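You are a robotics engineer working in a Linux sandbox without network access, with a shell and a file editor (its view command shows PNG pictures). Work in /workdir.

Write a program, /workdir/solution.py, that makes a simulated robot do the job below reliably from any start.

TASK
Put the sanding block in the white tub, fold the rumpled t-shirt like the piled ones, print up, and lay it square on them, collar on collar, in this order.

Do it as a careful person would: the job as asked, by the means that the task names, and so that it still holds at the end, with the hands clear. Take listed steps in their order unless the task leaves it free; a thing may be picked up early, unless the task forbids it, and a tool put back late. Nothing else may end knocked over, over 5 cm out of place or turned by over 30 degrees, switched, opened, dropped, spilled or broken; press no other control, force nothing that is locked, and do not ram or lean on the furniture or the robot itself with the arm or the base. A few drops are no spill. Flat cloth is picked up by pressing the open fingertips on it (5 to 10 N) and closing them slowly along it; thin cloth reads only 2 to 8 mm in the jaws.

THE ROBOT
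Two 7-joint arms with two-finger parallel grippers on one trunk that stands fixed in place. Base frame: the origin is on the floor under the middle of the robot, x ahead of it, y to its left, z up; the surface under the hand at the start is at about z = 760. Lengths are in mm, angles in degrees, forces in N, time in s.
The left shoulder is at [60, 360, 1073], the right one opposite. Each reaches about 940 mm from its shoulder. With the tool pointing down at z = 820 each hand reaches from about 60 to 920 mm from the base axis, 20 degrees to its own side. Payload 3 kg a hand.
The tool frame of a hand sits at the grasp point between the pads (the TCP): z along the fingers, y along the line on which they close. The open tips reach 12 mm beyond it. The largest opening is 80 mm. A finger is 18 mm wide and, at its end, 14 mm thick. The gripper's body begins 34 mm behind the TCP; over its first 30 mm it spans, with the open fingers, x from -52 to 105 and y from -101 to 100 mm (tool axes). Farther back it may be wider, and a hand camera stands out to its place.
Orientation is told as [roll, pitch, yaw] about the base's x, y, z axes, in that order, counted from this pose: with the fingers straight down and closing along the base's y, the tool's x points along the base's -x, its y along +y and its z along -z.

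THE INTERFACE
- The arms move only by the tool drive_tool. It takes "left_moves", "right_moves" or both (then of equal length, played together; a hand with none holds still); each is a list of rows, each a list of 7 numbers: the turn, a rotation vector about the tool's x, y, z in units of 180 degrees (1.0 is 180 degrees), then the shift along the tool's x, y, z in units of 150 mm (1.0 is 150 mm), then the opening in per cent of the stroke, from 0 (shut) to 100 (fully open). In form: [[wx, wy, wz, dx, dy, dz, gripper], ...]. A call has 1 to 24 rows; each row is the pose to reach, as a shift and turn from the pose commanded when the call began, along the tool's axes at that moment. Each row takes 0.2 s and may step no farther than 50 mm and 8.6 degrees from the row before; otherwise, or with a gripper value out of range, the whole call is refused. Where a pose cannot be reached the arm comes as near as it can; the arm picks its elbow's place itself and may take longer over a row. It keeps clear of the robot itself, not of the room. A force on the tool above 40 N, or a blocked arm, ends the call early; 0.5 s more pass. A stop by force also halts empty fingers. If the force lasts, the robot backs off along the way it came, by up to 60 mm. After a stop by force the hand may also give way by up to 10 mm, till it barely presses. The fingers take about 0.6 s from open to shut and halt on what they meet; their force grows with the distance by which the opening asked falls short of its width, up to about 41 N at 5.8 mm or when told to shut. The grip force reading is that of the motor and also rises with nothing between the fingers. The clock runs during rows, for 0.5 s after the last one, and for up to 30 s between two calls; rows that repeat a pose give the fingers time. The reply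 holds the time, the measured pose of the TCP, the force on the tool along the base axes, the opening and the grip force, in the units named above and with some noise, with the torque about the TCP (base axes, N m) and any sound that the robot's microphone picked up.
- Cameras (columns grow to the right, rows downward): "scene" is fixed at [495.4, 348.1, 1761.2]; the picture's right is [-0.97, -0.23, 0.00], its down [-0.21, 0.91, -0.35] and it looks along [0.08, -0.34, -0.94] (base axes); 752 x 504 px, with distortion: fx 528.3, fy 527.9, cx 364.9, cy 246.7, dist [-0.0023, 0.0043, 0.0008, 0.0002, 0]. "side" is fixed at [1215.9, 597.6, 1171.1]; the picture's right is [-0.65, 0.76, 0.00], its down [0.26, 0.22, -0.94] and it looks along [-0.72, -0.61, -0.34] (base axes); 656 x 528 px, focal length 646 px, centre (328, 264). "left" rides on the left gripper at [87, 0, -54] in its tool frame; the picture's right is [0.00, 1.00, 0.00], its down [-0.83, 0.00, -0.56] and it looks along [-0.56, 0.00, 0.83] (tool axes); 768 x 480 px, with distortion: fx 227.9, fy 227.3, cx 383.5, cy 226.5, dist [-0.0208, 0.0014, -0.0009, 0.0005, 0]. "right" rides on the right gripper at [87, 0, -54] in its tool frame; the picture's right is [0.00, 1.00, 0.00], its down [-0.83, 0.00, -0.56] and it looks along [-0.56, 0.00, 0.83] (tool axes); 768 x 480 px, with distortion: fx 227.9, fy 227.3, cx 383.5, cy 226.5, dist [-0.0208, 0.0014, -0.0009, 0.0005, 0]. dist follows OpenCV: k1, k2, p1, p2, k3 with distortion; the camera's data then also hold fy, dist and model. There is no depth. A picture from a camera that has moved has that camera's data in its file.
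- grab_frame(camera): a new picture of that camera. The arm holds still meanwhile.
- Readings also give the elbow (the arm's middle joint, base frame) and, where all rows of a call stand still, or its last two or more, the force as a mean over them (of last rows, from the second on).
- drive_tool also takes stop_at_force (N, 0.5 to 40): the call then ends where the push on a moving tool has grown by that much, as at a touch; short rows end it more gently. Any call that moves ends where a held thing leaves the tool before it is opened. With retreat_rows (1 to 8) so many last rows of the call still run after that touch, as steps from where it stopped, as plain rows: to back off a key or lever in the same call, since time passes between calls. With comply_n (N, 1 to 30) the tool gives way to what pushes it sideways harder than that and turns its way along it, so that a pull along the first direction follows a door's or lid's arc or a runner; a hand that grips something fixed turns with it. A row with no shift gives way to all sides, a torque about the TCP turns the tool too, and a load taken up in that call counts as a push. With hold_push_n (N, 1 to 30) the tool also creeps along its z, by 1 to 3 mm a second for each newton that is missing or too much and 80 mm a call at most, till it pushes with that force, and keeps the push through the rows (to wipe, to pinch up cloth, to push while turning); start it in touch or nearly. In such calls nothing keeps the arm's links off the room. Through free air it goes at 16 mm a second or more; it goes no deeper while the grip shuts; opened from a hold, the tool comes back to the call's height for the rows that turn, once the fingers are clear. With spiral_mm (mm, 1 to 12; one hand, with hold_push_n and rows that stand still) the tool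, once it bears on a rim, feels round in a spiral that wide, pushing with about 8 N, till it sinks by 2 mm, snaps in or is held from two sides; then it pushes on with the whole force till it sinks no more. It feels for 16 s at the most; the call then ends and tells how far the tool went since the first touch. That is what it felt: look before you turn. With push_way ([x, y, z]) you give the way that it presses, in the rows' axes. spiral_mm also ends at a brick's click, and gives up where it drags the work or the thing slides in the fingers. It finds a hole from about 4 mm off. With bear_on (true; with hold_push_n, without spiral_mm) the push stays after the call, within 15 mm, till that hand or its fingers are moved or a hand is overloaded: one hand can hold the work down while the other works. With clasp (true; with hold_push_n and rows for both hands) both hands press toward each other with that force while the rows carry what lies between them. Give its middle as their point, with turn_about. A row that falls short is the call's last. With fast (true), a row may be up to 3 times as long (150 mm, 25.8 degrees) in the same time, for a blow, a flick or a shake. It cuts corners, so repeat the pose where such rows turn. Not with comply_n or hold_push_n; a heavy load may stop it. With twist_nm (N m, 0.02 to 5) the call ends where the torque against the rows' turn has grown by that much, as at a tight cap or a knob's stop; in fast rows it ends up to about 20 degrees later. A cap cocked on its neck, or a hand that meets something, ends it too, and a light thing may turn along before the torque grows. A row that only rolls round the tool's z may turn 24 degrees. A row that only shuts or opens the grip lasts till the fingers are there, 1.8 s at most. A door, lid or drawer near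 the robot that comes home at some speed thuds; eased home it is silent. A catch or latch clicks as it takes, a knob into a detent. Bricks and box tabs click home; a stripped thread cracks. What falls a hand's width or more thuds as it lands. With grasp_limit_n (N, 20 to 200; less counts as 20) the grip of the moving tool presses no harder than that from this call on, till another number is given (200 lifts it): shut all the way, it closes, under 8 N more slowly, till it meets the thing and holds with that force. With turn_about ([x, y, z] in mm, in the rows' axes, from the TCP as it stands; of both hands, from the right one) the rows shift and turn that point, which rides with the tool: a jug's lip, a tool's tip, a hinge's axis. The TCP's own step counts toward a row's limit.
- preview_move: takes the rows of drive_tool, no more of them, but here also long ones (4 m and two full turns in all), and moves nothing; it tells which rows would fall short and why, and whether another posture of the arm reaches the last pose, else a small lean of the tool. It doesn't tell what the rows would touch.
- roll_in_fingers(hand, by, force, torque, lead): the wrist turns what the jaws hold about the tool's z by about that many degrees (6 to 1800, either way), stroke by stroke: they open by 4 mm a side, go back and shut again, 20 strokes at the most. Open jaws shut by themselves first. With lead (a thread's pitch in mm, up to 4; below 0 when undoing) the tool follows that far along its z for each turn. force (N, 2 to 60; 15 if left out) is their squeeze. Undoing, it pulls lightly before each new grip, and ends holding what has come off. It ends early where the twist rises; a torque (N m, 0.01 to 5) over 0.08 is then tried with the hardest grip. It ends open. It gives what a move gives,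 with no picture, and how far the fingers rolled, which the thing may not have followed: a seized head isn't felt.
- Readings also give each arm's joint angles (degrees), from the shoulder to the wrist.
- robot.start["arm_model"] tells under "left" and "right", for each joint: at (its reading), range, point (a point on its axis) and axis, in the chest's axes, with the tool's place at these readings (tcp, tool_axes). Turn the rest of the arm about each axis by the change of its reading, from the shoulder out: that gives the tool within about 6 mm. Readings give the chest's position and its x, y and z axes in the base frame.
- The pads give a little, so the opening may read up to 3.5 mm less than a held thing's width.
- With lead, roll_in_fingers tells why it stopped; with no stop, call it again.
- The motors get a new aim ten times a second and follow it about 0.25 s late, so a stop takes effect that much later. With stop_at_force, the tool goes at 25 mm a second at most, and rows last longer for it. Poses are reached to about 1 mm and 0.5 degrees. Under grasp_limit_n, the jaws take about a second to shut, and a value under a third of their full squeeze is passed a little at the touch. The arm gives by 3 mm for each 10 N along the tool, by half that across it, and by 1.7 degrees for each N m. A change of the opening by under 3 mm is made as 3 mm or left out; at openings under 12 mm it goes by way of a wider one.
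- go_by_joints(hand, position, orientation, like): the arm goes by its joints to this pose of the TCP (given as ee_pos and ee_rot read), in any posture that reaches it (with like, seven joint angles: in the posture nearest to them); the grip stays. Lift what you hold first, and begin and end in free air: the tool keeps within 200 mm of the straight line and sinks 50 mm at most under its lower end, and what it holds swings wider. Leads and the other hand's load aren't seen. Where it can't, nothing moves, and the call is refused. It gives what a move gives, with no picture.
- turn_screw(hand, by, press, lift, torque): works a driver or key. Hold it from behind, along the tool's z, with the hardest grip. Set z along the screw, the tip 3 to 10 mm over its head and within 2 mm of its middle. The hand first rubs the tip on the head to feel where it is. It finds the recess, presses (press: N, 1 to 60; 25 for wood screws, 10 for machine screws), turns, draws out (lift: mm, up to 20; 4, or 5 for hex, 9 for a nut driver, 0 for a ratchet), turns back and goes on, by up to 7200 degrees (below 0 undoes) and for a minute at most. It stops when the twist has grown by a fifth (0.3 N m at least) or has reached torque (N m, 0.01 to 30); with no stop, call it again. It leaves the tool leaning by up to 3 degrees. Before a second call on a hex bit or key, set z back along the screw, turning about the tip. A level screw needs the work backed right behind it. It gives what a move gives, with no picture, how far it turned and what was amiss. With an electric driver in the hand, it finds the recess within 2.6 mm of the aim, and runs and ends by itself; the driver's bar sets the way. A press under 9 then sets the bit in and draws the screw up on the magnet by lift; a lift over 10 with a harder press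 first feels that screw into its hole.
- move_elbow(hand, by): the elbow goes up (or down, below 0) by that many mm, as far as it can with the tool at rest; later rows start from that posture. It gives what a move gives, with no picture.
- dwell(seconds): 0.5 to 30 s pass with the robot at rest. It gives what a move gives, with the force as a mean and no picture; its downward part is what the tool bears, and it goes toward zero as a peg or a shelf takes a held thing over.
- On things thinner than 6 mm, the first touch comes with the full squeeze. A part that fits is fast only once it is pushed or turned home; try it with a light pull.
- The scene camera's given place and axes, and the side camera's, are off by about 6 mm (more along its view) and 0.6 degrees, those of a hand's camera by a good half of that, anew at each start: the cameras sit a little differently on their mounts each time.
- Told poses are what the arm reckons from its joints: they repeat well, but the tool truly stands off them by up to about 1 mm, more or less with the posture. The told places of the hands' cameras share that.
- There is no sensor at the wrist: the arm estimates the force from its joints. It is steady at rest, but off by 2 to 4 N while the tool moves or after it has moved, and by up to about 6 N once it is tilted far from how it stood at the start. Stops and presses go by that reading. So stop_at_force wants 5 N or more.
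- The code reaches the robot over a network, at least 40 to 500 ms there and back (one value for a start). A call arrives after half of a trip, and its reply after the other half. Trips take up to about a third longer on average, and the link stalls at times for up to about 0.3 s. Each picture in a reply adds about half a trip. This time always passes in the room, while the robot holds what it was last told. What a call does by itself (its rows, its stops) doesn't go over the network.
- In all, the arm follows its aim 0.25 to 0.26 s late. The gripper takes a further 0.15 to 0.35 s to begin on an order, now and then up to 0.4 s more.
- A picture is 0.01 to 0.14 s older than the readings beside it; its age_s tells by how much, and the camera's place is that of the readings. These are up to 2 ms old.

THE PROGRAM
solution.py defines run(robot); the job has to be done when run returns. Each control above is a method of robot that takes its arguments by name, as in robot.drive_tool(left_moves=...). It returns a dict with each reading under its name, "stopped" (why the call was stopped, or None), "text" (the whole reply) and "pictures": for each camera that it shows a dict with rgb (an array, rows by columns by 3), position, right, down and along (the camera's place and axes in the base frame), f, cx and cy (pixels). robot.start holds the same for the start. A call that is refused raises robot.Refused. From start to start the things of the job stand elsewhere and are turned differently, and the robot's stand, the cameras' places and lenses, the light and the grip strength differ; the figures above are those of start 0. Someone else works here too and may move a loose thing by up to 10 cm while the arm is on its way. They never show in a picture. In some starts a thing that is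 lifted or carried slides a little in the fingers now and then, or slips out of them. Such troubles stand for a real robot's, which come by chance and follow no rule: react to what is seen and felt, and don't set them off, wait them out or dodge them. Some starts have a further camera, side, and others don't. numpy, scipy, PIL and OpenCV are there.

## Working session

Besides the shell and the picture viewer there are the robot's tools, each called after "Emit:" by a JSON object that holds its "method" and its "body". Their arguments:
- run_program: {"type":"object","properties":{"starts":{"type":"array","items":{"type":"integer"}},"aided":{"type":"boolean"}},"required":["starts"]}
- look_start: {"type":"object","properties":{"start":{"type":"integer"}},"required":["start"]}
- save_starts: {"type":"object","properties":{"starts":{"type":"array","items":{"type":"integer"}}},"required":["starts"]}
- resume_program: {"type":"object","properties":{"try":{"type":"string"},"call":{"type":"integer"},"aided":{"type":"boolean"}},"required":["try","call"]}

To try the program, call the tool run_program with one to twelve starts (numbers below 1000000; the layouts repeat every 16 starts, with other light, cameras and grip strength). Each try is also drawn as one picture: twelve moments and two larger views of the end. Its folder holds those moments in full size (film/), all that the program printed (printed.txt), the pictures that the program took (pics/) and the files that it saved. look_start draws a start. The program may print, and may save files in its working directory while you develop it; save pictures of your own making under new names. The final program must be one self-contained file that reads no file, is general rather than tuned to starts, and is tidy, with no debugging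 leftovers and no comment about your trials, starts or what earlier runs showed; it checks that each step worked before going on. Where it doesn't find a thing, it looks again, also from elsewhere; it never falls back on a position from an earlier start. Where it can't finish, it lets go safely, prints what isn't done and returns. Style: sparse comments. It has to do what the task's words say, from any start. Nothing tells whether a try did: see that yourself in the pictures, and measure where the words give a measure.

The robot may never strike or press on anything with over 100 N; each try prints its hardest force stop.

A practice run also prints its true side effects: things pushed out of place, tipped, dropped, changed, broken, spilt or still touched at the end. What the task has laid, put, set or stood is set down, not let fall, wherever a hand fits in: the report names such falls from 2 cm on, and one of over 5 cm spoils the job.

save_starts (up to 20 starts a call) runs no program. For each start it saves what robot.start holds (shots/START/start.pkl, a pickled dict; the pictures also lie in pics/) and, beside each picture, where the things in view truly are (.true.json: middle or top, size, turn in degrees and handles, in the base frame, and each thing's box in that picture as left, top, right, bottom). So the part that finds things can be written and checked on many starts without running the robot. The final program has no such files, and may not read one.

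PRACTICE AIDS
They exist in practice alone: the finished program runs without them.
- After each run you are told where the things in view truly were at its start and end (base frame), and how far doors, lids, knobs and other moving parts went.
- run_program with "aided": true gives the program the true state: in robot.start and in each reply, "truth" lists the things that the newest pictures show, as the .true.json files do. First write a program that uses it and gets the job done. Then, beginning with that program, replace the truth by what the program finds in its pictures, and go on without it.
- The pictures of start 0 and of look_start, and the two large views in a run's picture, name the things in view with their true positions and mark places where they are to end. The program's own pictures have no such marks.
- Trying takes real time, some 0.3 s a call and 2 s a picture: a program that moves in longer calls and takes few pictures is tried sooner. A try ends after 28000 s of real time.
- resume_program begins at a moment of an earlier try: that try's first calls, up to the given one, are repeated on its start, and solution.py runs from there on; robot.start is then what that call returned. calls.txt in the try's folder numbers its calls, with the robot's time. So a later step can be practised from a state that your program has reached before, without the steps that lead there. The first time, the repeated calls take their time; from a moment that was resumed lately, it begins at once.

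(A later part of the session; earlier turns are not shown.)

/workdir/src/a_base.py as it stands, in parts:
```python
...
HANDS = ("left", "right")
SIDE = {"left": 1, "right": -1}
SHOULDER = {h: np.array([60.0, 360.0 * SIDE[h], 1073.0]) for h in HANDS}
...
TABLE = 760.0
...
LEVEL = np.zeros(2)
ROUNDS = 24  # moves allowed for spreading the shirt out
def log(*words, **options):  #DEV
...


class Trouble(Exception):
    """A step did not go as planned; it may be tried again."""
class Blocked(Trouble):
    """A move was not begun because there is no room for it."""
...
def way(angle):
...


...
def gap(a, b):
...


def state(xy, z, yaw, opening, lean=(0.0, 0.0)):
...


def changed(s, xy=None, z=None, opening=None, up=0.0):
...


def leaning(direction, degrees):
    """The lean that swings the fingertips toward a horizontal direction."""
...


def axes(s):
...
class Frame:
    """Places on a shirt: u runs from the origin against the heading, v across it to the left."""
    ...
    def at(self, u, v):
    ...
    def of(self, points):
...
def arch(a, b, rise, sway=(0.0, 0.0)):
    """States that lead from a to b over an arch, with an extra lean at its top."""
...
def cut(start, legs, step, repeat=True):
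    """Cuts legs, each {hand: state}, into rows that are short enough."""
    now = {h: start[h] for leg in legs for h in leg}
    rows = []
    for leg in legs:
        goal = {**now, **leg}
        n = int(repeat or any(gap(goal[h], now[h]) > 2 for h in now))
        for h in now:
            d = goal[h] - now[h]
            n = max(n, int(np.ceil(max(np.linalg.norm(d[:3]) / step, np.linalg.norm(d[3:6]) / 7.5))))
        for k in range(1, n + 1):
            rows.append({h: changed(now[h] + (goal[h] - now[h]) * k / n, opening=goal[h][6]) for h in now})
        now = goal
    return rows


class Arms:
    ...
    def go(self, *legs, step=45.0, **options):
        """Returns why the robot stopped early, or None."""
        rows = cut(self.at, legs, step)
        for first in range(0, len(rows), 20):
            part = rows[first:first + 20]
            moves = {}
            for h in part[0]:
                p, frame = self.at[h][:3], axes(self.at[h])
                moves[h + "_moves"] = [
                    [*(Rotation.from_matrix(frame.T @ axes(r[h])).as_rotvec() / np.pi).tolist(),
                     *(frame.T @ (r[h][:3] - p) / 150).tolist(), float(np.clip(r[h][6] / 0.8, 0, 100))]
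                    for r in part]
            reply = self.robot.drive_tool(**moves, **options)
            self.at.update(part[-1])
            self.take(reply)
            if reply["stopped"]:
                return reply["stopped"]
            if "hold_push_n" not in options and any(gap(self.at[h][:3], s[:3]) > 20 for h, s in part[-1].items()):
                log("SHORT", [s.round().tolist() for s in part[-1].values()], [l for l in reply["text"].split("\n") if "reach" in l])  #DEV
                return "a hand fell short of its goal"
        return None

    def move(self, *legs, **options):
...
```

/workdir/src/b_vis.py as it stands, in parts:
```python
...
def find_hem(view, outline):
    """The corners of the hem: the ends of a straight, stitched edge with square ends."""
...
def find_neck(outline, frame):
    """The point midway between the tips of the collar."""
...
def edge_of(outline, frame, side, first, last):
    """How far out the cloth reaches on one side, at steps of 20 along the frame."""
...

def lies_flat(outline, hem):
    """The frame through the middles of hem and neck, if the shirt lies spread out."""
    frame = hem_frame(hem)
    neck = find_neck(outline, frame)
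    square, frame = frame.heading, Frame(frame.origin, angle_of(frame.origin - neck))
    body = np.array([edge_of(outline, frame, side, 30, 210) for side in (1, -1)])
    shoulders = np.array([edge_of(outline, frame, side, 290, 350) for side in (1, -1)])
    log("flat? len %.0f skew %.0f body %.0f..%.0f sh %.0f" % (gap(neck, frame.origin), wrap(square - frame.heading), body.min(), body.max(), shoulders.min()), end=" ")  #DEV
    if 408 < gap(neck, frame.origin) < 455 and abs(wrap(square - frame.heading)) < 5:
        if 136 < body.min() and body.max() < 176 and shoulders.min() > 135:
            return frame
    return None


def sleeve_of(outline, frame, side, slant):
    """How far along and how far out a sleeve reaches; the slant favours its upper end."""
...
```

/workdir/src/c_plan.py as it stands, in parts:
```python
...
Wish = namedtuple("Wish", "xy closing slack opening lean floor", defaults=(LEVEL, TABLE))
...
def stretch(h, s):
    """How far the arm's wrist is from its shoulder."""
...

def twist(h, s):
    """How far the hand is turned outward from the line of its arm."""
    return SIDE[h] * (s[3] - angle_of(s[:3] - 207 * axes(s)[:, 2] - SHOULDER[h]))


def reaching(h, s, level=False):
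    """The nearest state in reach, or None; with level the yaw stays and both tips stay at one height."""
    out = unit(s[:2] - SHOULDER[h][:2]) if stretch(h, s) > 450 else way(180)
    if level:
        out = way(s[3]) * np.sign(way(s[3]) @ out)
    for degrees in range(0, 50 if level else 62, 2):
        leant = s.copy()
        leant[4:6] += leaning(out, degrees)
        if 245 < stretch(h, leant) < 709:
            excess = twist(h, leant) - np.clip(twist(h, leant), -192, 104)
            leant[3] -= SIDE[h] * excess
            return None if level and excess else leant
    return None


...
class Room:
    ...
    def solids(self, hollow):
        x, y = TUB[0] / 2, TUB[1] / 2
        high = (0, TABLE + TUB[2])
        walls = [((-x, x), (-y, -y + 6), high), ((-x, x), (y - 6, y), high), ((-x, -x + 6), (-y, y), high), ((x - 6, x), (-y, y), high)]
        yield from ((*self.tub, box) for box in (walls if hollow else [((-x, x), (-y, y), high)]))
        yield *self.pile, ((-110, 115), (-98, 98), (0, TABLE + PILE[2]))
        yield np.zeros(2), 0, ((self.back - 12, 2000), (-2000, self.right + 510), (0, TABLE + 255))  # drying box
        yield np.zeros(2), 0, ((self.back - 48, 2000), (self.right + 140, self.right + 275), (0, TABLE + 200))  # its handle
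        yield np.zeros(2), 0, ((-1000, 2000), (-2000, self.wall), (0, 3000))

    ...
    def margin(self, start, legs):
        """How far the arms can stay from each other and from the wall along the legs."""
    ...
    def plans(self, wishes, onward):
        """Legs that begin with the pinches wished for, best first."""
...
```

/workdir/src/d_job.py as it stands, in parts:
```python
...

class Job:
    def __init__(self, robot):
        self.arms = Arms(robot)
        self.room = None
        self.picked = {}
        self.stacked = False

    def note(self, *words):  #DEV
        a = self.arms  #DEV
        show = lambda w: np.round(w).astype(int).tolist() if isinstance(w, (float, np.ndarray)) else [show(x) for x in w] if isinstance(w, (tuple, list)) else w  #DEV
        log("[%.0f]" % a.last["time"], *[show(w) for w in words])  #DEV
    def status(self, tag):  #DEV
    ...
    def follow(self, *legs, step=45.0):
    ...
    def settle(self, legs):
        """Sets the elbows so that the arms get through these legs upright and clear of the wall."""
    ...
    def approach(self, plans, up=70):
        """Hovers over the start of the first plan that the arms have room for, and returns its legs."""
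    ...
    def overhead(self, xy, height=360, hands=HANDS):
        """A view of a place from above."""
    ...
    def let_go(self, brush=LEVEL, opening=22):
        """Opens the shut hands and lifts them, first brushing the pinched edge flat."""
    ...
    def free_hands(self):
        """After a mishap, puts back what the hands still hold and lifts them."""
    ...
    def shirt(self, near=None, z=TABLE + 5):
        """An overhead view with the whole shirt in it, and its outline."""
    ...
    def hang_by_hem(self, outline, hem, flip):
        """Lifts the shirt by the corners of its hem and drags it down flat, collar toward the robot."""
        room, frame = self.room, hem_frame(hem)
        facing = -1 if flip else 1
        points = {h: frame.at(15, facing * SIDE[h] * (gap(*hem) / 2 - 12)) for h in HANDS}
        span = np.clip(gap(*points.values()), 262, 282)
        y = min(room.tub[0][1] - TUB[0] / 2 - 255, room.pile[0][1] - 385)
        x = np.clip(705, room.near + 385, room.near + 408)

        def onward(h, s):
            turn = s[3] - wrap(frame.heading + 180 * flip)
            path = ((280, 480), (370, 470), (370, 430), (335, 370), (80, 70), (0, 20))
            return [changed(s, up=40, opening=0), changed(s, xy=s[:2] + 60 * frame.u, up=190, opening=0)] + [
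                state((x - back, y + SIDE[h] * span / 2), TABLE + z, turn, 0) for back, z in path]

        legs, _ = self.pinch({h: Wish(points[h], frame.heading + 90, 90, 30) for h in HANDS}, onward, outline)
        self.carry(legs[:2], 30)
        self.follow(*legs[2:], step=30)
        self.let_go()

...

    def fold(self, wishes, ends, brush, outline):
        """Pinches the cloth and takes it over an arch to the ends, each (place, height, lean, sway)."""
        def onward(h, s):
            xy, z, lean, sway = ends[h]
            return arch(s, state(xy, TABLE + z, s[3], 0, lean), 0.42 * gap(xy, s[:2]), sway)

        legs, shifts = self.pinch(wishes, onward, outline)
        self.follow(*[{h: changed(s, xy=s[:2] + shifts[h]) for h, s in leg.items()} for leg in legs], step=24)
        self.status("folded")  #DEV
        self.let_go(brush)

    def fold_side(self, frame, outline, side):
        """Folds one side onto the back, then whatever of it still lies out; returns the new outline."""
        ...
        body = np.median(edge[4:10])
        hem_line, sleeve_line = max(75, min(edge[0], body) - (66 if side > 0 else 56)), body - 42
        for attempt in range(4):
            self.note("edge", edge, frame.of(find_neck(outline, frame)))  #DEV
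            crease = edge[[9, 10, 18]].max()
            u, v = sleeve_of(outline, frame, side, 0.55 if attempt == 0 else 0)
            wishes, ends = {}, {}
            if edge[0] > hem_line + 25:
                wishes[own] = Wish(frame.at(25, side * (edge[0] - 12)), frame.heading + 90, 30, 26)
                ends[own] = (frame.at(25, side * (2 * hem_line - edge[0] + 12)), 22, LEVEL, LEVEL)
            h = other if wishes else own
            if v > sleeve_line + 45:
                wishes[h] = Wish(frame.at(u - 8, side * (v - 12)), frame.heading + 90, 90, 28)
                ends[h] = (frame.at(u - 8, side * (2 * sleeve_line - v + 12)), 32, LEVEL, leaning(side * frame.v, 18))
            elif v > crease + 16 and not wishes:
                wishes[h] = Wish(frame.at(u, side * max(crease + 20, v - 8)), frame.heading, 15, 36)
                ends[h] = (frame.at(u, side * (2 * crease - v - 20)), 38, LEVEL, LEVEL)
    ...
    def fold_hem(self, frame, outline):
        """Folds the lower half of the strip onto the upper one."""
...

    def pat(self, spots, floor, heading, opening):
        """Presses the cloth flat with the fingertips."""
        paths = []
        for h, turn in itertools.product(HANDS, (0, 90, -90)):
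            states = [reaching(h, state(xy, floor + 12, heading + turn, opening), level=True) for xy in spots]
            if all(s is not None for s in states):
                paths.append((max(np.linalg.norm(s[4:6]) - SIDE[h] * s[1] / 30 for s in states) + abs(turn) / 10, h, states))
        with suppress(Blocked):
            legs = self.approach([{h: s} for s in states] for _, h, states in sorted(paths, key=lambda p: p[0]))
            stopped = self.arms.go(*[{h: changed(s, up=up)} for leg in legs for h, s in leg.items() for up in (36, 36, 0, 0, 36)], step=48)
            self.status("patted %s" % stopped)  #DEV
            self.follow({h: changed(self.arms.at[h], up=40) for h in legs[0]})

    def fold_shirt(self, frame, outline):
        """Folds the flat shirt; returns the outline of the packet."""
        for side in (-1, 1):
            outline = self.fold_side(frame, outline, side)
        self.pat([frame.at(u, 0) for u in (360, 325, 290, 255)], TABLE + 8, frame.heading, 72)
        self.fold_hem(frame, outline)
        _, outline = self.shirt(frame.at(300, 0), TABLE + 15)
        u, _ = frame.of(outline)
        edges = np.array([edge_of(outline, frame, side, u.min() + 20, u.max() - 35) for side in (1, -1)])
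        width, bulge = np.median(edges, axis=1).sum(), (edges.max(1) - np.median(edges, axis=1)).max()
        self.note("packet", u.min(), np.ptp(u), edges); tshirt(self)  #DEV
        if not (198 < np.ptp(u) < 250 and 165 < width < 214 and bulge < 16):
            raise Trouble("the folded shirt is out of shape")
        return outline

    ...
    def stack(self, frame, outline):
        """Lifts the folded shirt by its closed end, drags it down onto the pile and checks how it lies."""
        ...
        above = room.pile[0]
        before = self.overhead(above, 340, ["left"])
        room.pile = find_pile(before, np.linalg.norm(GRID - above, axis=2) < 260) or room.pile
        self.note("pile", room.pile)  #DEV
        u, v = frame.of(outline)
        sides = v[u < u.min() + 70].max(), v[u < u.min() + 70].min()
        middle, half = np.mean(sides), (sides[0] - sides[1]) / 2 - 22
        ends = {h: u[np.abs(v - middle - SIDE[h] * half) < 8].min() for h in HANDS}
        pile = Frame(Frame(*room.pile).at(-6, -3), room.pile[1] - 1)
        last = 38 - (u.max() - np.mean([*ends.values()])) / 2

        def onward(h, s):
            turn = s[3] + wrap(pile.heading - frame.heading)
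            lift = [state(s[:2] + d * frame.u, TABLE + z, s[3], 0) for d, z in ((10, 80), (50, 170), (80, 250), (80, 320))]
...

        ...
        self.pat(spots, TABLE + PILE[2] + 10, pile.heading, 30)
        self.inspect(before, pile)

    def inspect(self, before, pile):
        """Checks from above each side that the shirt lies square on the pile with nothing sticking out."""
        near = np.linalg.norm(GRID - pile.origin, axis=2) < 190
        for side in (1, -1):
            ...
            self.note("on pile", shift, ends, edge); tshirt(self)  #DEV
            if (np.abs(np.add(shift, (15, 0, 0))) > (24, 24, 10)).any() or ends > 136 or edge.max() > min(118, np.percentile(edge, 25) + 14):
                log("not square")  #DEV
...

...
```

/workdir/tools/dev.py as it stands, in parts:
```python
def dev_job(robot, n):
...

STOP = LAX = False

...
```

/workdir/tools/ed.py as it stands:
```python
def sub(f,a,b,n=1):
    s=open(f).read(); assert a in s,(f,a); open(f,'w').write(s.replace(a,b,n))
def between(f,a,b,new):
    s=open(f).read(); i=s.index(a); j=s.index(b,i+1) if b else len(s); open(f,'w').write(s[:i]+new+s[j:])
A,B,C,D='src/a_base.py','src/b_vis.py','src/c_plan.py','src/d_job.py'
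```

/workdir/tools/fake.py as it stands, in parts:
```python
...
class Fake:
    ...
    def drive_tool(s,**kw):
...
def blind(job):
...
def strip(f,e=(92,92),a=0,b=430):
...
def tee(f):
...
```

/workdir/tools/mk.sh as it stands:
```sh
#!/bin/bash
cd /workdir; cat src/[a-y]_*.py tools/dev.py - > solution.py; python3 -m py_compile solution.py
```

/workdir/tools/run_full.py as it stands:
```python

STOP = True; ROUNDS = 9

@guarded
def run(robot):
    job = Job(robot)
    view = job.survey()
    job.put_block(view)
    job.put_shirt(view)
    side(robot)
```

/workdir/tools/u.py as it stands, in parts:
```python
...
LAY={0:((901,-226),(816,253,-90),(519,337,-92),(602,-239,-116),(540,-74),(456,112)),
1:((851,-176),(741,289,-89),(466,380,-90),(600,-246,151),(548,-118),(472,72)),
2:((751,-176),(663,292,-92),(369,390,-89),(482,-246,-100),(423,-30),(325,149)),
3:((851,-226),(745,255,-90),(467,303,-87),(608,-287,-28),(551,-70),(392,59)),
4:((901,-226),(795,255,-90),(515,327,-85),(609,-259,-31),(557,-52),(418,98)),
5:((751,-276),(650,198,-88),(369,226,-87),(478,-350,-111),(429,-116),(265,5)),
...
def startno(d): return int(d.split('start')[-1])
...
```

```bash
cd /workdir; tools/mk.sh <<'EOF'

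import re
@guarded
def run(robot):
    job = dev_job(robot, 53)
    a = job.arms
    job.follow({"left": state((330, -150), 910, -90, 28), "right": state((605, -349), 990, 4, 26)})
    job.settle([dict(a.at)])
    def rows(h, states):
        p, frame = a.at[h][:3], axes(a.at[h])
        return [[*(Rotation.from_matrix(frame.T @ axes(s)).as_rotvec() / np.pi).tolist(), *(frame.T @ (s[:3] - p) / 150).tolist(), 30] for s in states]
    first = True
    for zr in (772, 990):
      for z in (772, 842, 910):
        out = []
        for yaw in (-176, -135, -90, -45, 4):
          for x, y in ((265, -394), (290, -394), (265, -425), (290, -425), (315, -425)):
            L = [state((x, -250), z, yaw, 28), state((x, y), z, yaw, 28)]; R = [state((605, -349), zr, 4, 26)] * 2
            r = robot.preview_move(left_moves=rows("left", L), right_moves=rows("right", R))
            if first: log(r["text"][:500], list(r)); first = False
            m = re.findall(r"short by ([\d.]+) mm", r["text"])
            st = {"left": L[-1], "right": R[-1]}
            out.append("%s/%.0f" % (m[-1].split(".")[0] if m else "-", job.room.margin(st, [st])))
          out.append("|")
        log(zr, z, *out)
EOF
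```

```text
(no output)
```

Emit:
{"method": "resume_program", "body": {"try": "046_start53", "call": 70, "aided": true}}

```text
start 53: the program ran to its end; ended at 216 s after 151 calls; force stops 0; side effects: none; picture: runs/047_start53/film.png
truly, at the start (base frame, mm): sanding block middle [478.0, -350.0, 774.0], turned -111.0 degrees; shirt tub top [650.0, 198.0, 764.0], turned -88.0 degrees; yellow t-shirt middle [345.0, -44.0, 792.0], its own corners (two of the hem, then the upper outer ends) [[274.0, -79.0, 761.0], [337.0, -43.0, 761.0], [429.0, -116.0, 761.0], [265.0, 5.0, 761.0]], the middle of its top edge [431.0, -32.0, 765.0], 20% lying open; folded yellow t-shirt middle [369.0, 226.0, 800.0], turned -87.0 degrees; drying box door middle [751.0, -276.0, 887.0], turned to 0.0 degrees (shut 0.0, open 110.0); folded yellow t-shirt middle [370.0, 219.0, 779.0], turned -90.0 degrees; shirt pile board middle [368.0, 221.0, 764.0], turned -88.0 degrees; white tub middle [650.0, 198.0, 800.0], turned -88.0 degrees; drying box knob middle [744.0, -454.0, 840.0], turned to -35.0 degrees (shut -35.0, open 35.0); drying box plug middle [670.0, -648.0, 920.0], turned -180.0 degrees; drying box cord middle [722.0, -590.0, 791.0]
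truly, at the end (base frame, mm): sanding block middle [678.0, 202.0, 778.0], turned 180.0 degrees; shirt tub top [650.0, 198.0, 764.0], turned -88.0 degrees; yellow t-shirt middle [402.0, -213.0, 765.0], its own corners (two of the hem, then the upper outer ends) [[621.0, -46.0, 769.0], [622.0, -357.0, 762.0], [300.0, -365.0, 761.0], [310.0, -34.0, 761.0]], the middle of its top edge [212.0, -227.0, 762.0], 89% lying open; drying box door middle [751.0, -276.0, 887.0], turned to 0.0 degrees (shut 0.0, open 110.0); drying box knob middle [744.0, -454.0, 840.0], turned to -35.0 degrees (shut -35.0, open 35.0); drying box plug middle [670.0, -648.0, 920.0], turned -180.0 degrees; drying box cord middle [722.0, -590.0, 791.0]; folded yellow t-shirt middle [370.0, 219.0, 779.0], turned -90.0 degrees; folded yellow t-shirt middle [369.0, 226.0, 800.0], turned -87.0 degrees; shirt pile board middle [368.0, 221.0, 764.0], turned -88.0 degrees; drying box fan middle [1011.0, -265.0, 895.0], turned to 0.0 degrees (shut 0.0, open 360.0)
truly, parts that move: drying box door turns from 0 (shut) to 110 (open) degrees: 0 at the start, 0 to 0 on the way, 0 at the end; drying box knob turns from -35 (shut) to 35 (open) degrees: -35 at the start, -35 to -35 on the way, -35 at the end; press screw turns from 0 (shut) to 1620 (open) degrees: 0 at the start, 0 to 0 on the way, 0 at the end; kitchen scale tare button slides from 0 (shut) to 2 (open) mm: -0 at the start, -0 to -0 on the way, -0 at the end; press plate slides from 0 (shut) to 14 (open) mm: -0 at the start, -0 to -0 on the way, -0 at the end; press ram slides from 0 (shut) to 36 (open) mm: 0 at the start, 0 to 0 on the way, 0 at the end; drying box fan turns from 0 (shut) to 360 (open) degrees: 0 at the start, 0 to 0 on the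 way, 0 at the end
```

```bash
cd /workdir; cat runs/047_start53/dev.txt | cut -c1-600
```

```text
every row is in reach ['stopped', 'text', 'every row is in reach', 'truth', 'pictures']
772 772 -/34 -/53 11/28 17/44 25/54 | -/34 -/53 11/28 18/44 25/54 | -/29 -/50 11/28 18/39 25/42 | -/34 -/53 11/28 18/45 25/32 | 48/30 -/50 88/28 18/41 25/29 |
772 842 60/13 12/35 88/8 44/28 30/49 | 60/13 12/35 88/8 42/28 31/49 | 60/4 12/28 88/8 44/28 22/49 | 60/13 12/35 88/8 42/28 22/49 | 60/1 11/25 86/8 41/26 22/46 |
772 910 60/17 23/38 88/11 44/26 44/29 | 60/17 23/38 99/11 53/26 44/29 | 60/5 24/26 99/9 55/21 33/29 | 60/17 21/38 99/11 53/26 33/29 | 71/3 24/26 99/9 53/14 33/30 |
990 772 -/34 -/53 11/28 17/44 25/54 | -/34 -/53 11/28 18/44 25/54 | -/29 -/50 11/28 17/39 25/42 | -/34 -/53 11/28 17/45 25/32 | 48/30 -/50 83/28 18/41 25/29 |
990 842 48/13 12/35 88/8 44/28 30/49 | 60/13 12/35 88/8 44/28 31/49 | 60/4 12/28 88/8 44/28 22/49 | 60/13 11/35 88/8 44/28 22/49 | 60/1 12/25 85/8 44/26 22/46 |
990 910 60/17 36/38 99/11 66/26 29/51 | 60/17 36/38 97/11 66/26 22/51 | 60/5 36/26 99/9 66/21 22/43 | 71/17 33/38 99/11 64/26 22/51 | 72/3 36/26 96/9 77/14 22/42 |
```

```bash
cd /workdir; cat > /tmp/e.py <<'EOF'
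exec(open('tools/ed.py').read())
sub(A,'''            n = max(n, int(np.ceil(max(np.linalg.norm(d[:3]) / step, np.linalg.norm(d[3:6]) / 7.5))))''',
'''            turn = max(np.linalg.norm(d[3:6]), np.degrees(np.linalg.norm(cv2.Rodrigues(axes(now[h]).T @ axes(goal[h]))[0])))
            n = max(n, int(np.ceil(max(np.linalg.norm(d[:3]) / step, turn / 7.5))))''')
sub(A,'''        for first in range(0, len(rows), 20):
            part = rows[first:first + 20]
            moves = {}''','''        while rows:
            part, moves = rows[:20], {}''')
sub(A,'''            reply = self.robot.drive_tool(**moves, **options)
''','''            try:
                reply = self.robot.drive_tool(**moves, **options)
            except self.robot.Refused as refusal:
                return str(refusal)
''')
sub(A,'''                return "a hand fell short of its goal"
''','''                return "a hand fell short of its goal"
            rows = cut(self.at, rows[20:], step + 1)
''')
sub(C,'''def twist(h, s):''','''def crowded(h, s):
    """Whether the wrist is too near the other arm's shoulder."""
    return gap(s[:3] - 200 * axes(s)[:, 2], SHOULDER[h] * [1, -1, 1]) < 243


def twist(h, s):''')
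sub(C,'''    if level:
        out = way''','''    if crowded(h, s):
        out = out + way(180)
    if level:
        out = way''')
sub(C,"if 245 < stretch(h, leant) < 709:","if 245 < stretch(h, leant) < 709 and not crowded(h, leant):")
sub(C,"[((-x, x), (-y, y), high)]","[((-x - 8, x + 8), (-y - 8, y + 8), high)]")
sub(D,'''            path = ((280, 480), (370, 470), (370, 430), (335, 370), (80, 70), (0, 20))
''','''            path = ((280, 480), (370, 470), (370, 430), (335, 370), (80, 70), (0, 20))
            from_tub = leaning((0, 1), 16 * (h == "left"))
''')
sub(D,"TABLE + z, turn, 0) for back, z in path]","TABLE + z, turn, 0, from_tub * (z < 100)) for back, z in path]")
sub(D,"pile = Frame(Frame(*room.pile).at(-6, -3), room.pile[1] - 1)","pile = Frame(Frame(*room.pile).at(-6, -5), room.pile[1] - 2.5)")
sub(D,"self.inspect(before, pile)","self.inspect(before)")
sub(D,'''    def inspect(self, before, pile):
        """Checks from above each side that the shirt lies square on the pile with nothing sticking out."""
''','''    def inspect(self, before):
        """Checks from above each side that the shirt lies square on the pile with nothing sticking out."""
        pile = Frame(Frame(*self.room.pile).at(-6, 0), self.room.pile[1])
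''')
sub(D,"edge.max() > min(118, np.percentile(edge, 25) + 14)","edge.max() > 119 or bulge_of(edge) > 10")
sub(D,"np.abs(np.add(shift, (15, 0, 0))) > (24, 24, 10)","np.abs(np.add(shift, (20, 0, 0))) > (26, 26, 10)")
sub(B,'''def lies_flat(''','''def bulge_of(edge):
    """How far an edge stands out from the straight line that fits it."""
    steps = np.arange(len(edge))
    return (edge - np.polyval(np.polyfit(steps, edge, 1), steps)).max()


def lies_flat(''')
sub(D,"width, bulge = np.median(edges, axis=1).sum(), (edges.max(1) - np.median(edges, axis=1)).max()","width, bulge = np.median(edges, axis=1).sum(), max(map(bulge_of, edges))")
sub(D,"bulge < 16","bulge < 13")
EOF
python3 /tmp/e.py; tools/mk.sh < tools/run_full.py; cat > /tmp/k2.py <<'EOF'
exec(open('/workdir/tools/u.py').read())
import re
T=[]
for d in sorted(glob.glob('runs/0[34]*/dev.txt')):
    t=open(d).read(); s=startno(d[:-8]); m=re.findall(r'\] pile \[\[(\d+), (\d+)\], (-?\d+)',t)
    x,y,a=LAY[s%16][2]
    if m: T.append((s%16,int(m[0][0])-x,int(m[0][1])-y,int(m[0][2])-a-90))
print(sorted(T),np.mean(T,0))
EOF
python3 /tmp/k2.py
cat > /tmp/g.py <<'EOF'
exec(open('/workdir/tools/fake.py').read())
for n,hem in ((5,(622,-207)),(6,(622,-215)),(6,(612,-235)),(2,(622,-105)),(14,(805,-100))):
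    print('==',n)
    job=blind(dev_job(Fake(n),n)); f=Frame(np.array(hem,float),1); T=tee(f); job.arms.look=lambda h:h
    note=job.note; job.note=lambda *w: None if w[0]=='edge' else note(*w)
    job.overhead(f.at(200,0))
    job.hang_by_hem(T,(f.at(0,-152),f.at(0,152)),False); print(job.arms.at['left'].round())
    job.shirt=lambda *a:(None,strip(f))
    for side in (-1,1): job.overhead(f.at(200,0)); job.fold_side(f,T,side)
EOF
python3 /tmp/g.py
```

```text
[(0, -8, -3, 1), (0, -7, -1, 2), (0, -6, 2, -1), (1, -10, 3, 0), (2, -4, 0, -2), (2, -4, 0, -2), (3, -7, -4, -1), (3, -3, -1, -1), (4, -10, -1, -2), (7, -11, 2, -1), (7, -11, 2, -1), (8, -5, 1, -1), (9, -5, 0, -2), (9, -5, 2, -2), (10, -11, 1, 0), (11, -9, 3, 0), (12, -6, -4, 0), (13, -14, 3, 0), (13, -14, 4, -1), (13, -14, 4, -1), (14, -5, -2, 1), (15, -10, -2, 0)] [ 7.1 -8.1  0.4 -0.6]
== 5
{l 15>0} [10] 0.9s l[605,-67,772,61,0,0] w3.0 r[609,-347,772,1,0,0] w3.0
[611. -67. 830.  60.  16.   0.  22.]
[37] 0.4s l[264,-425,772,-134,-10,10] w3.0 r[599,-347,772,1,0,0] w3.0
[42] folded l[261,-222,792,-134,0,0] w3.0 r[598,-259,782,1,0,0] w3.0
{r 6>-10} {r 18>-22} [60] 0.5s l[595,-67,772,-29,6,10] w3.0 r[257,-2,772,1,0,0] w3.0
[65] folded l[596,-175,782,-29,0,0] w3.0 r[261,-205,792,1,0,24] w3.0
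== 6
[9] 0.7s l[605,-75,772,-44,0,0] w3.0 r[609,-355,772,1,0,0] w3.0
[611. -78. 830. -45.  16.   0.  22.]
{m18} [36] 0.6s l[264,-433,772,-119,-12,7] w3.0 r[599,-355,772,1,0,0] w3.0
[41] folded l[261,-230,792,-119,0,0] w3.0 r[598,-267,782,1,0,0] w3.0
{r 32>40} [58] 0.8s l[595,-75,772,1,0,0] w3.0 r[257,-10,772,46,9,-8] w3.0
[63] folded l[596,-183,782,1,0,0] w3.0 r[261,-213,792,46,0,24] w3.0
== 6
[9] 0.7s l[595,-95,772,1,0,0] w3.0 r[599,-375,772,1,0,0] w3.0
[611. -78. 830.   0.  16.   0.  22.]
{m16} [37] 0.7s l[254,-453,772,-119,-19,11] w3.0 r[589,-375,772,1,0,0] w3.0
[41] folded l[251,-250,792,-119,-3,2] w3.0 r[588,-287,782,1,0,0] w3.0
{r 31>-22} [58] 0.7s l[585,-95,772,1,0,0] w3.0 r[247,-30,772,31,0,0] w3.0
[62] folded l[586,-203,782,1,0,0] w3.0 r[251,-233,792,31,0,30] w3.0
== 2
{l 21>0} {r -2>10} [11] 1.0s l[605,35,772,61,0,0] w3.0 r[609,-245,772,1,0,0] w3.0
[611.  27. 830.  60.  16.   0.  22.]
{m6} {m6} {m6} {m6} {m6} [37] 1.0s l[264,-323,772,1,0,4] w3.0 r[599,-245,772,1,0,0] w3.0
[42] folded l[261,-120,792,1,0,0] w3.0 r[598,-157,782,1,0,0] w3.0Traceback (most recent call last):
  File "/tmp/g.py", line 9, in <module>
    for side in (-1,1): job.overhead(f.at(200,0)); job.fold_side(f,T,side)
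                                                   ~~~~~~~~~~~~~^^^^^^^^^^
  File "<string>", line 1266, in fold_side
  File "<string>", line 1237, in fold
  File "<string>", line 35, in pinch
  File "<string>", line 922, in approach
Blocked: the hands cannot get there
```

```bash
cd /workdir; cat > tools/plan_all.py <<'EOF'
# usage: plan_all.py layouts trials : planner feasibility of the main path
exec(open('/workdir/tools/fake.py').read())
import sys
log=lambda *a,**k:None
rng=np.random.default_rng(int(sys.argv[3]) if len(sys.argv)>3 else 0)
for n in map(int,sys.argv[1].split(',')):
  for k in range(int(sys.argv[2])):
    job=dev_job(Fake(n),n); room=job.room; job.note=lambda *w:None; job.arms.look=lambda h:h; job.arms.raise_elbow=lambda h:None; job.inspect=lambda b:None
    y=min(room.tub[0][1]-405,room.pile[0][1]-385); x=np.clip(705,room.near+385,room.near+408)+18
    off=rng.uniform(-1,1,3)*[8,14,4]
    f=Frame(np.array([x,y])+off[:2],1+off[2]); T=tee(f); out=[]
    def pinch(wishes,onward,outline=None):
        try: legs=job.approach(room.plans(wishes,onward))
        except Blocked: out.append('X'); raise
        goals=legs[0]; job.arms.move({h:changed(s,opening=0) for h,s in goals.items()})
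        out.append('%s%s'%('/'.join('%.0f^%.0f'%(s[3],np.linalg.norm(s[4:6])) for h,s in sorted(goals.items())),' m%.0f'%room.margin(legs[0],legs) if len(goals)>1 else ''))
        return legs[1:],{h:np.zeros(2) for h in goals}
    job.pinch=pinch; job.shirt=lambda *a:(None,strip(f)); find_pile=lambda *a:None
    for name,step in (('H',lambda:job.hang_by_hem(T,(f.at(0,-152),f.at(0,152)),False)),('R',lambda:job.fold_side(f,T,-1)),('L',lambda:job.fold_side(f,T,1)),('F',lambda:job.fold_hem(f,strip(f,(75,90)))),('S',lambda:job.stack(f,strip(f,(92,92),195,420)))):
        out.append('|'+name)
        try: job.overhead(f.at(200,0)); step()
        except Trouble as t: out.append('FAIL '+str(t)[:20])
    print(n,off.round().astype(int).tolist(),*out,flush=True)
EOF
(python3 tools/plan_all.py 2,8,5,6 3 > /tmp/p1.txt &  python3 tools/plan_all.py 1,3,9,0,14,15 2 > /tmp/p2.txt; wait); cat /tmp/p1.txt /tmp/p2.txt
```

```text
2 [2, -6, -4] |H 42^0/-3^0 m35 |R -3^6/-3^0 m23 |L -3^0/-3^0 m35 |F -63^11/87^4 m20 |S -93^5/87^5 m24
2 [-8, 9, 3] |H 64^0/4^0 m35 |R 4^2/4^0 m21 |L 34^12/4^0 m35 |F -86^4/94^4 m16 |S -86^5/94^5 m24
2 [2, 6, 0] |H 61^0/1^0 m35 |R 1^2/1^0 m26 |L 31^12/1^0 m35 |F -74^12/91^4 m24 |S -89^5/91^5 m24
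8 [7, 9, -4] |H 72^0/-3^0 m35 |R -3^2/-3^0 m35 |L X FAIL the hands cannot get |F -63^11/87^4 m20 |S -93^5/87^5 m24
8 [6, -13, 2] |H 3^0/3^0 m35 |R 3^0/3^0 m24 |L 3^0/3^0 m35 |F -72^12/108^12 m9 |S -87^5/93^5 m24
8 [-5, 10, 0] |H 61^0/1^0 m35 |R -14^4/1^0 m35 |L X FAIL the hands cannot get |F -74^12/91^4 m24 |S -89^5/91^5 m24
5 [-3, -2, -4] |H 57^0/-3^0 m40 |R -168^8/-3^0 m42 |L -33^12/42^0 m94 |F -78^12/87^4 m24 |S -93^5/87^5 m23
5 [-6, 5, 1] |H 62^0/2^0 m40 |R -133^16/2^0 m42 |L X FAIL the hands cannot get |F -73^12/92^4 m24 |S -88^5/92^5 m23
5 [2, -3, 4] |H 50^0/5^12 m47 |R -85^20/5^0 m18 |L 5^0/5^0 m94 |F -70^12/110^12 m9 |S -85^5/95^5 m17
6 [8, 5, 1] |H 47^0/2^0 m47 |R -103^14/2^0 m25 |L 2^0/77^0 m94 |F X -73^12/92^4 m24 |S -88^5/92^5 m23
6 [3, -3, -3] |H 43^0/-2^0 m47 |R -137^12/-2^0 m44 |L -32^0/103^12 m70 |F -62^11/88^4 m20 |S -92^5/88^5 m23
6 [4, 1, -2] |H 44^0/-1^0 m47 |R -121^10/-1^0 m30 |L -1^0/59^12 m64 |F -61^11/89^4 m20 |S -91^5/89^5 m23
1 [2, -6, -4] |H 42^0/-3^0 m29 |R -3^0/-3^0 m35 |L -3^0/-3^0 m35 |F -78^12/102^4 m25 |S -93^5/87^5 m24
1 [-8, 9, 3] |H 64^0/4^0 m29 |R 4^0/4^0 m35 |L X FAIL the hands cannot get |F -86^4/94^4 m16 |S -86^5/94^5 m24
3 [2, 6, 0] |H 61^0/1^0 m40 |R 1^0/1^0 m66 |L X FAIL the hands cannot get |F -74^12/91^4 m24 |S -89^5/91^5 m24 FAIL a move was stopped: 
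3 [7, 9, -4] |H 72^0/-3^0 m37 |R -3^0/-3^0 m67 |L X FAIL the hands cannot get |F -63^11/87^4 m20 |S -93^5/87^5 m24
9 [6, -13, 2] |H 3^0/3^0 m38 |R -237^32/3^0 m83 |L 3^0/3^0 m81 |F -57^18/93^4 m25 |S -87^5/93^5 m24
9 [-5, 10, 0] |H 61^0/1^0 m40 |R -44^16/1^0 m78 |L X FAIL the hands cannot get |F -74^14/91^4 m26 |S -89^5/91^5 m24
0 [-3, -2, -4] |H 42^0/-3^0 m47 |R -3^0/-3^0 m59 |L -3^0/-3^0 m42 |F -63^14/87^4 m23 |S -93^5/87^5 m24
0 [-6, 5, 1] |H 62^0/2^0 m40 |R -13^8/2^0 m68 |L 32^12/2^0 m55 |F -73^14/92^4 m26 |S -88^5/92^5 m24
14 [2, -3, 4] |H -40^2/5^0 m35 |R -10^16/5^0 m26 |L 5^0/5^0 m35 |F -55^22/95^4 m25 |S -85^5/95^5 m24
14 [8, 5, 1] |H 47^12/2^0 m35 |R 2^4/2^0 m25 |L X FAIL the hands cannot get |F -58^24/92^4 m25 |S -88^5/92^5 m24
15 [3, -3, -3] |H 73^0/-2^0 m35 |R -2^4/-2^0 m26 |L -32^12/-2^0 m35 |F -62^11/88^4 m20 |S -92^5/88^5 m24
15 [4, 1, -2] |H 59^0/-1^0 m35 |R -1^4/-1^0 m27 |L -31^12/-1^0 m35 |F -61^11/89^4 m20 |S -91^5/89^5 m24
```

```bash
cd /workdir; python3 - <<'EOF'
exec(open('tools/ed.py').read())
sub(D,"frame.heading + 90, 30, 26)","frame.heading + 90, 75, 26)")
sub(D,"TUB[0] / 2 - 255","TUB[0] / 2 - 261")
sub('tools/plan_all.py',"[1]-405","[1]-411")
EOF
tools/mk.sh < tools/run_full.py; (python3 tools/plan_all.py 2,8,5,6 3 1 > /tmp/p1.txt &  python3 tools/plan_all.py 1,3,9,0,14,15 2 > /tmp/p2.txt; wait); cat /tmp/p1.txt /tmp/p2.txt
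```

```text
2 [0, 13, -3] |H 58^0/-2^0 m35 |R -2^4/-2^0 m27 |L 58^0/-2^0 m35 |F -77^12/88^4 m24 |S -92^5/88^5 m24
2 [7, -5, -1] |H -45^0/0^0 m35 |R 0^2/0^0 m24 |L -45^0/0^0 m35 |F -75^12/105^12 m9 |S -90^5/90^5 m24
2 [5, -3, 0] |H -44^0/1^0 m35 |R 1^2/1^0 m24 |L -44^0/1^0 m35 |F -74^12/106^12 m9 |S -89^5/91^5 m24
8 [-8, 7, 0] |H 61^0/1^0 m35 |R -14^4/1^0 m31 |L 61^0/1^0 m35 |F -89^13/91^4 m30 |S -89^5/91^5 m24
8 [-3, 8, -2] |H 59^0/-1^0 m35 |R -1^4/-1^0 m24 |L 59^0/-1^0 m35 |F -76^12/89^4 m24 |S -91^5/89^5 m24
8 [-1, -10, -1] |H 0^0/0^0 m35 |R -15^4/0^0 m29 |L 0^0/0^0 m35 |F -75^12/90^4 m24 |S -90^5/90^5 m24
5 [-5, -7, 2] |H -42^0/3^0 m47 |R -102^18/3^0 m16 |L -42^0/3^0 m94 |F -72^12/93^4 m24 |S -87^5/93^5 m19
5 [-4, 0, 4] |H -40^0/5^0 m47 |R -85^20/5^0 m14 |L -40^0/5^0 m94 |F -70^12/95^4 m24 |S -85^5/95^5 m17
5 [7, 6, 0] |H 61^0/1^0 m40 |R -119^12/1^0 m34 |L 61^0/1^0 m94 |F -74^12/106^12 m9 |S -89^5/91^5 m23
6 [-4, -10, 4] |H 5^0/5^0 m38 |R X FAIL the hands cannot get |L 5^0/35^0 m94 |F -70^12/95^4 m24 |S -85^13/95^5 m23
6 [0, -11, 1] |H 2^0/2^0 m38 |R -103^20/2^0 m17 |L 2^0/47^0 m94 |F -73^12/92^4 m24 |S -88^5/92^5 m19
6 [4, 3, 3] |H -41^0/4^12 m47 |R -86^20/4^0 m19 |L -41^0/49^0 m94 |F -71^12/109^12 m9 |S -86^5/94^5 m18
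1 [2, -6, -4] |H 42^0/-3^0 m30 |R -3^0/-3^0 m35 |L 42^0/-3^0 m35 |F -78^12/102^4 m25 |S -93^5/87^5 m24
1 [-8, 9, 3] |H 64^0/4^0 m30 |R 4^0/4^0 m35 |L 64^0/4^0 m35 |F -86^4/94^4 m16 |S -86^5/94^5 m24
3 [2, 6, 0] |H 61^0/1^0 m40 |R 1^2/1^0 m71 |L 61^0/1^0 m78 |F -59^11/91^4 m20 |S -89^5/91^5 m24
3 [7, 9, -4] |H 57^0/-3^0 m40 |R -3^0/-3^0 m68 |L 57^0/42^0 m58 |F -63^11/87^4 m20 |S -93^5/87^5 m24
9 [6, -13, 2] |H 3^0/3^0 m38 |R -237^36/3^0 m80 |L 3^0/3^0 m80 |F -57^20/108^12 m15 |S -87^5/93^5 m24
9 [-5, 10, 0] |H 61^0/1^0 m40 |R -59^16/1^0 m85 |L 61^0/31^0 m80 |F -74^15/91^4 m27 |S -89^5/91^5 m24
0 [-3, -2, -4] |H -3^0/-3^0 m38 |R -3^0/-3^0 m60 |L -3^0/-3^0 m41 |F -63^16/87^4 m25 |S -93^5/87^5 m24
0 [-6, 5, 1] |H 47^0/2^0 m47 |R -13^12/2^0 m69 |L 47^0/2^0 m68 |F -58^11/92^4 m20 |S -88^5/92^5 m24
14 [2, -3, 4] |H 5^2/5^0 m35 |R -25^14/5^0 m34 |L 5^0/5^0 m35 |F -55^22/95^4 m25 |S -85^5/95^5 m24
14 [8, 5, 1] |H 2^6/2^0 m35 |R 2^8/2^0 m34 |L 47^4/2^0 m20 |F -43^21/92^4 m4 |S -88^5/92^5 m24
15 [3, -3, -3] |H 43^0/-2^0 m35 |R -2^4/-2^0 m23 |L 43^0/-2^0 m35 |F -62^11/88^4 m20 |S -92^5/88^5 m24
15 [4, 1, -2] |H 44^0/-1^0 m35 |R -1^4/-1^0 m24 |L 44^0/-1^0 m35 |F -61^11/89^4 m20 |S -91^5/89^5 m24
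```

```bash
cd /workdir; cat > /tmp/e.py <<'EOF'
exec(open('tools/ed.py').read())
between(D,"    def fold(self, wishes","    def pat(",'''    def fold(self, flaps, brush, outline):
        """Pinches each hand's flap and takes it over an arch to its end."""
        def onward(h, s):
            flap = flaps[h]
            return arch(s, state(flap.end, TABLE + flap.height, s[3], 0, flap.lean), 0.42 * gap(flap.end, s[:2]), flap.sway)

        legs, shifts = self.pinch({h: flap.wish for h, flap in flaps.items()}, onward, outline)
        self.follow(*[{h: changed(s, xy=s[:2] + shifts[h]) for h, s in leg.items()} for leg in legs], step=24)
        self.status("folded")  #DEV
        self.let_go(brush)

    def fold_side(self, frame, outline, side):
        """Folds one side onto the back, then whatever of it still lies out; returns the new outline."""
        own, other = HANDS[::side]
        edge = edge_of(outline, frame, side, 25, 405)
        body, brush = np.median(edge[4:10]), -20 * side * frame.v
        lines = max(75, min(edge[0], body) - (66 if side > 0 else 56)), body - 42
        flaps = side_flaps(outline, frame, side, *lines, slant=0.55)
        self.note("edge", edge, frame.of(find_neck(outline, frame)))  #DEV
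        for attempt in range(4):
            try:
                try:
                    if SINGLE: raise Blocked()  #DEV
                    self.fold(dict(zip((own, other), flaps)), brush, outline)
                except Blocked:
                    self.fold({own: flaps[-1]}, brush, outline)
            except Trouble as trouble:
                if attempt == 0:
                    raise
                print("folding:", trouble)
                self.free_hands()
            _, outline = self.shirt()
            edge = edge_of(outline, frame, side, 25, 405)
            self.note("edge", edge, frame.of(find_neck(outline, frame)))  #DEV
            flaps = side_flaps(outline, frame, side, *lines)
            if not flaps:
                break
        if flaps or edge[:-1].min() < 58 or edge.max() > 122:
            raise Trouble("a side did not fold straight")
        return outline

    def fold_hem(self, frame, outline):
        """Folds the lower half of the strip onto the upper one."""
        u, v = frame.of(outline)
        corners = {h: edge_of(outline, frame, SIDE[h], 20, 20)[0] for h in HANDS}
        inset = min(18, (sum(corners.values()) - 132) / 2)
        for depth in (12, 24, 36):
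            flaps = {}
            for h in HANDS:
                out = SIDE[h] * (corners[h] - inset)
                first = u[np.abs(v - out) < 8].min() + depth
                flaps[h] = Flap(Wish(frame.at(first, out), frame.heading, 45, 36, leaning(frame.u, 4)),
                                frame.at(u.max() - 80 - first, out), 50, leaning(-frame.v, 15 * (h == "left")))
            with suppress(Blocked):
                return self.fold(flaps, 8 * frame.u, outline)
        raise Trouble("the hem is out of reach")

''')
sub(D,'''

class Job:''','''
Flap = namedtuple("Flap", "wish end height lean sway", defaults=(LEVEL, LEVEL))


def side_flaps(outline, frame, side, hem_line, sleeve_line, slant=0.0):
    """What still lies out on one side: the corner of the hem, then the sleeve."""
    edge = edge_of(outline, frame, side, 25, 405)
    corner, crease = edge[0], edge[[9, 10, 18]].max()
    u, v = sleeve_of(outline, frame, side, slant)
    flaps = []
    if corner > hem_line + 25:
        flaps.append(Flap(Wish(frame.at(25, side * (corner - 12)), frame.heading + 90, 75, 26),
                          frame.at(25, side * (2 * hem_line - corner + 12)), 22))
    if v > sleeve_line + 45:
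        flaps.append(Flap(Wish(frame.at(u - 8, side * (v - 12)), frame.heading + 90, 90, 28),
                          frame.at(u - 8, side * (2 * sleeve_line - v + 12)), 32, sway=leaning(side * frame.v, 18)))
    elif v > crease + 16 and not flaps:
        flaps.append(Flap(Wish(frame.at(u, side * max(crease + 20, v - 8)), frame.heading, 15, 36),
                          frame.at(u, side * (2 * crease - v - 20)), 38))
    return flaps


class Job:''')
sub('tools/dev.py',"STOP = LAX","SINGLE = STOP = LAX")
EOF
python3 /tmp/e.py; tools/mk.sh <<'EOF'

SINGLE = STOP = True; ROUNDS = 3
@guarded
def run(robot):
    job = dev_job(robot, 53)
    view, outline = job.shirt()
    frame = lies_flat(outline, find_hem(view, outline))
    job.stack(frame, job.fold_shirt(frame, outline))
    side(robot)
EOF
```

```text
(no output)
```

Emit:
{"method": "resume_program", "body": {"try": "046_start53", "call": 70, "aided": true}}

```text
start 53: the program ran to its end; ended at 386 s after 105 calls; force stops 0; side effects: none; picture: runs/048_start53/film.png
truly, at the start (base frame, mm): sanding block middle [478.0, -350.0, 774.0], turned -111.0 degrees; shirt tub top [650.0, 198.0, 764.0], turned -88.0 degrees; yellow t-shirt middle [345.0, -44.0, 792.0], its own corners (two of the hem, then the upper outer ends) [[274.0, -79.0, 761.0], [337.0, -43.0, 761.0], [429.0, -116.0, 761.0], [265.0, 5.0, 761.0]], the middle of its top edge [431.0, -32.0, 765.0], 20% lying open; folded yellow t-shirt middle [369.0, 226.0, 800.0], turned -87.0 degrees; drying box door middle [751.0, -276.0, 887.0], turned to 0.0 degrees (shut 0.0, open 110.0); folded yellow t-shirt middle [370.0, 219.0, 779.0], turned -90.0 degrees; shirt pile board middle [368.0, 221.0, 764.0], turned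 -88.0 degrees; white tub middle [650.0, 198.0, 800.0], turned -88.0 degrees; drying box knob middle [744.0, -454.0, 840.0], turned to -35.0 degrees (shut -35.0, open 35.0); drying box plug middle [670.0, -648.0, 920.0], turned -180.0 degrees; drying box cord middle [722.0, -590.0, 791.0]
truly, at the end (base frame, mm): sanding block middle [678.0, 202.0, 778.0], turned 180.0 degrees; shirt tub top [650.0, 198.0, 764.0], turned -88.0 degrees; yellow t-shirt middle [346.0, 223.0, 823.0], its own corners (two of the hem, then the upper outer ends) [[415.0, 262.0, 814.0], [402.0, 156.0, 815.0], [380.0, 147.0, 821.0], [380.0, 288.0, 821.0]], the middle of its top edge [480.0, 225.0, 812.0], 32% lying open; folded yellow t-shirt middle [369.0, 226.0, 800.0], turned -87.0 degrees; folded yellow t-shirt middle [370.0, 219.0, 779.0], turned -90.0 degrees; shirt pile board middle [368.0, 221.0, 764.0], turned -88.0 degrees; white tub middle [650.0, 198.0, 800.0], turned -88.0 degrees
truly, parts that move: drying box door turns from 0 (shut) to 110 (open) degrees: 0 at the start, 0 to 0 on the way, 0 at the end; drying box knob turns from -35 (shut) to 35 (open) degrees: -35 at the start, -35 to -35 on the way, -35 at the end; drying box fan turns from 0 (shut) to 360 (open) degrees: 0 at the start, 0 to 0 on the way, 0 at the end; press plate slides from 0 (shut) to 14 (open) mm: -0 at the start, -0 to -0 on the way, -0 at the end
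```

```bash
cd /workdir; sed 's/{[^}]*} //g' runs/048_start53/dev.txt | grep -v "shift\|TRUE" | cut -c1-150; python3 tools/score.py 48; python3 tools/flat.py 48 53 0,1,2,3,4,5 -15 0.8
```

```text
hemcost -0.9 flat? len 420 skew -2 body 153..161 sh 181 [153] edge [155, 155, 153, 153, 155, 156, 157, 157, 158, 159, 158, 160, 175, 179, 184, 184, 18
[165] pinched r[278,-388,777,4,-2,28] w3.4
[168] folded r[274,-286,790,3,0,28] w3.4
[177] edge [155, 154, 153, 149, 146, 141, 135, 130, 129, 123, 116, 114, 111, 108, 107, 106, 102, 101, 100, 94] [420, -2]
[187] pinched r[605,-347,775,4,1,0] w3.1
[190] folded r[598,-262,778,4,-1,0] w3.1
[198] edge [94, 99, 100, 102, 105, 109, 111, 112, 112, 113, 114, 113, 109, 108, 107, 105, 102, 101, 100, 94] [419, -2]
[198] edge [151, 152, 153, 153, 154, 155, 155, 156, 157, 158, 162, 187, 198, 214, 214, 209, 201, 180, 133, 70] [419, -2]
[213] pinched l[284,-38,776,4,0,0] w2.2
[216] folded l[294,-189,790,4,0,0] w2.2
[227] edge [119, 117, 116, 114, 113, 112, 111, 109, 108, 106, 106, 106, 105, 105, 106, 106, 106, 102, 97, 80] [424, 3]
[243] pinched l[590,-99,776,4,0,0] w6.4
[245] folded l[592,-143,780,4,0,0] w3.6
[258] edge [85, 86, 87, 90, 92, 95, 98, 100, 101, 102, 104, 104, 104, 105, 105, 106, 105, 102, 95, 78] [424, 2]
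[270] patted None l[365,-220,816,4,0,0] w72.0
[290] pinched l[612,-140,777,-71,-12,0] w4.5 r[619,-285,777,109,-12,0] w3.1
[297] folded l[270,-160,810,-72,-15,-1] w4.5 r[287,-304,810,109,0,26] w3.1
[313] packet 193 226 [[100, 100, 99, 101, 101, 101, 102, 99, 94], [116, 116, 108, 105, 104, 102, 101, 100, 96]]
[318] pile [[365, 223], 2]
[331] pinched l[401,-140,781,-86,-1,5] w7.0 r[408,-314,780,94,-1,5] w7.0
[344] laid l[301,304,843,-91,0,24] w6.7 r[301,132,843,90,0,0] w7.0
[372] patted None r[402,263,868,-1,0,0] w29.7
match 0.98 [381] on pile [-16, 2, 0] 122 [92, 97, 99, 100, 101, 101, 102, 102, 105, 104]
match 0.98 [385] on pile [-16, -2, -3] 122 [96, 98, 103, 104, 106, 106, 102, 108, 111, 113]
048_start53 box [[99,-94,815],[98,88,813],[-108,99,832],[-101,-106,821]] own [[47,33,814],[29,-71,815],[6,-79,821],[14,61,821]] neck [[110,-6,812]] top 843.0
```

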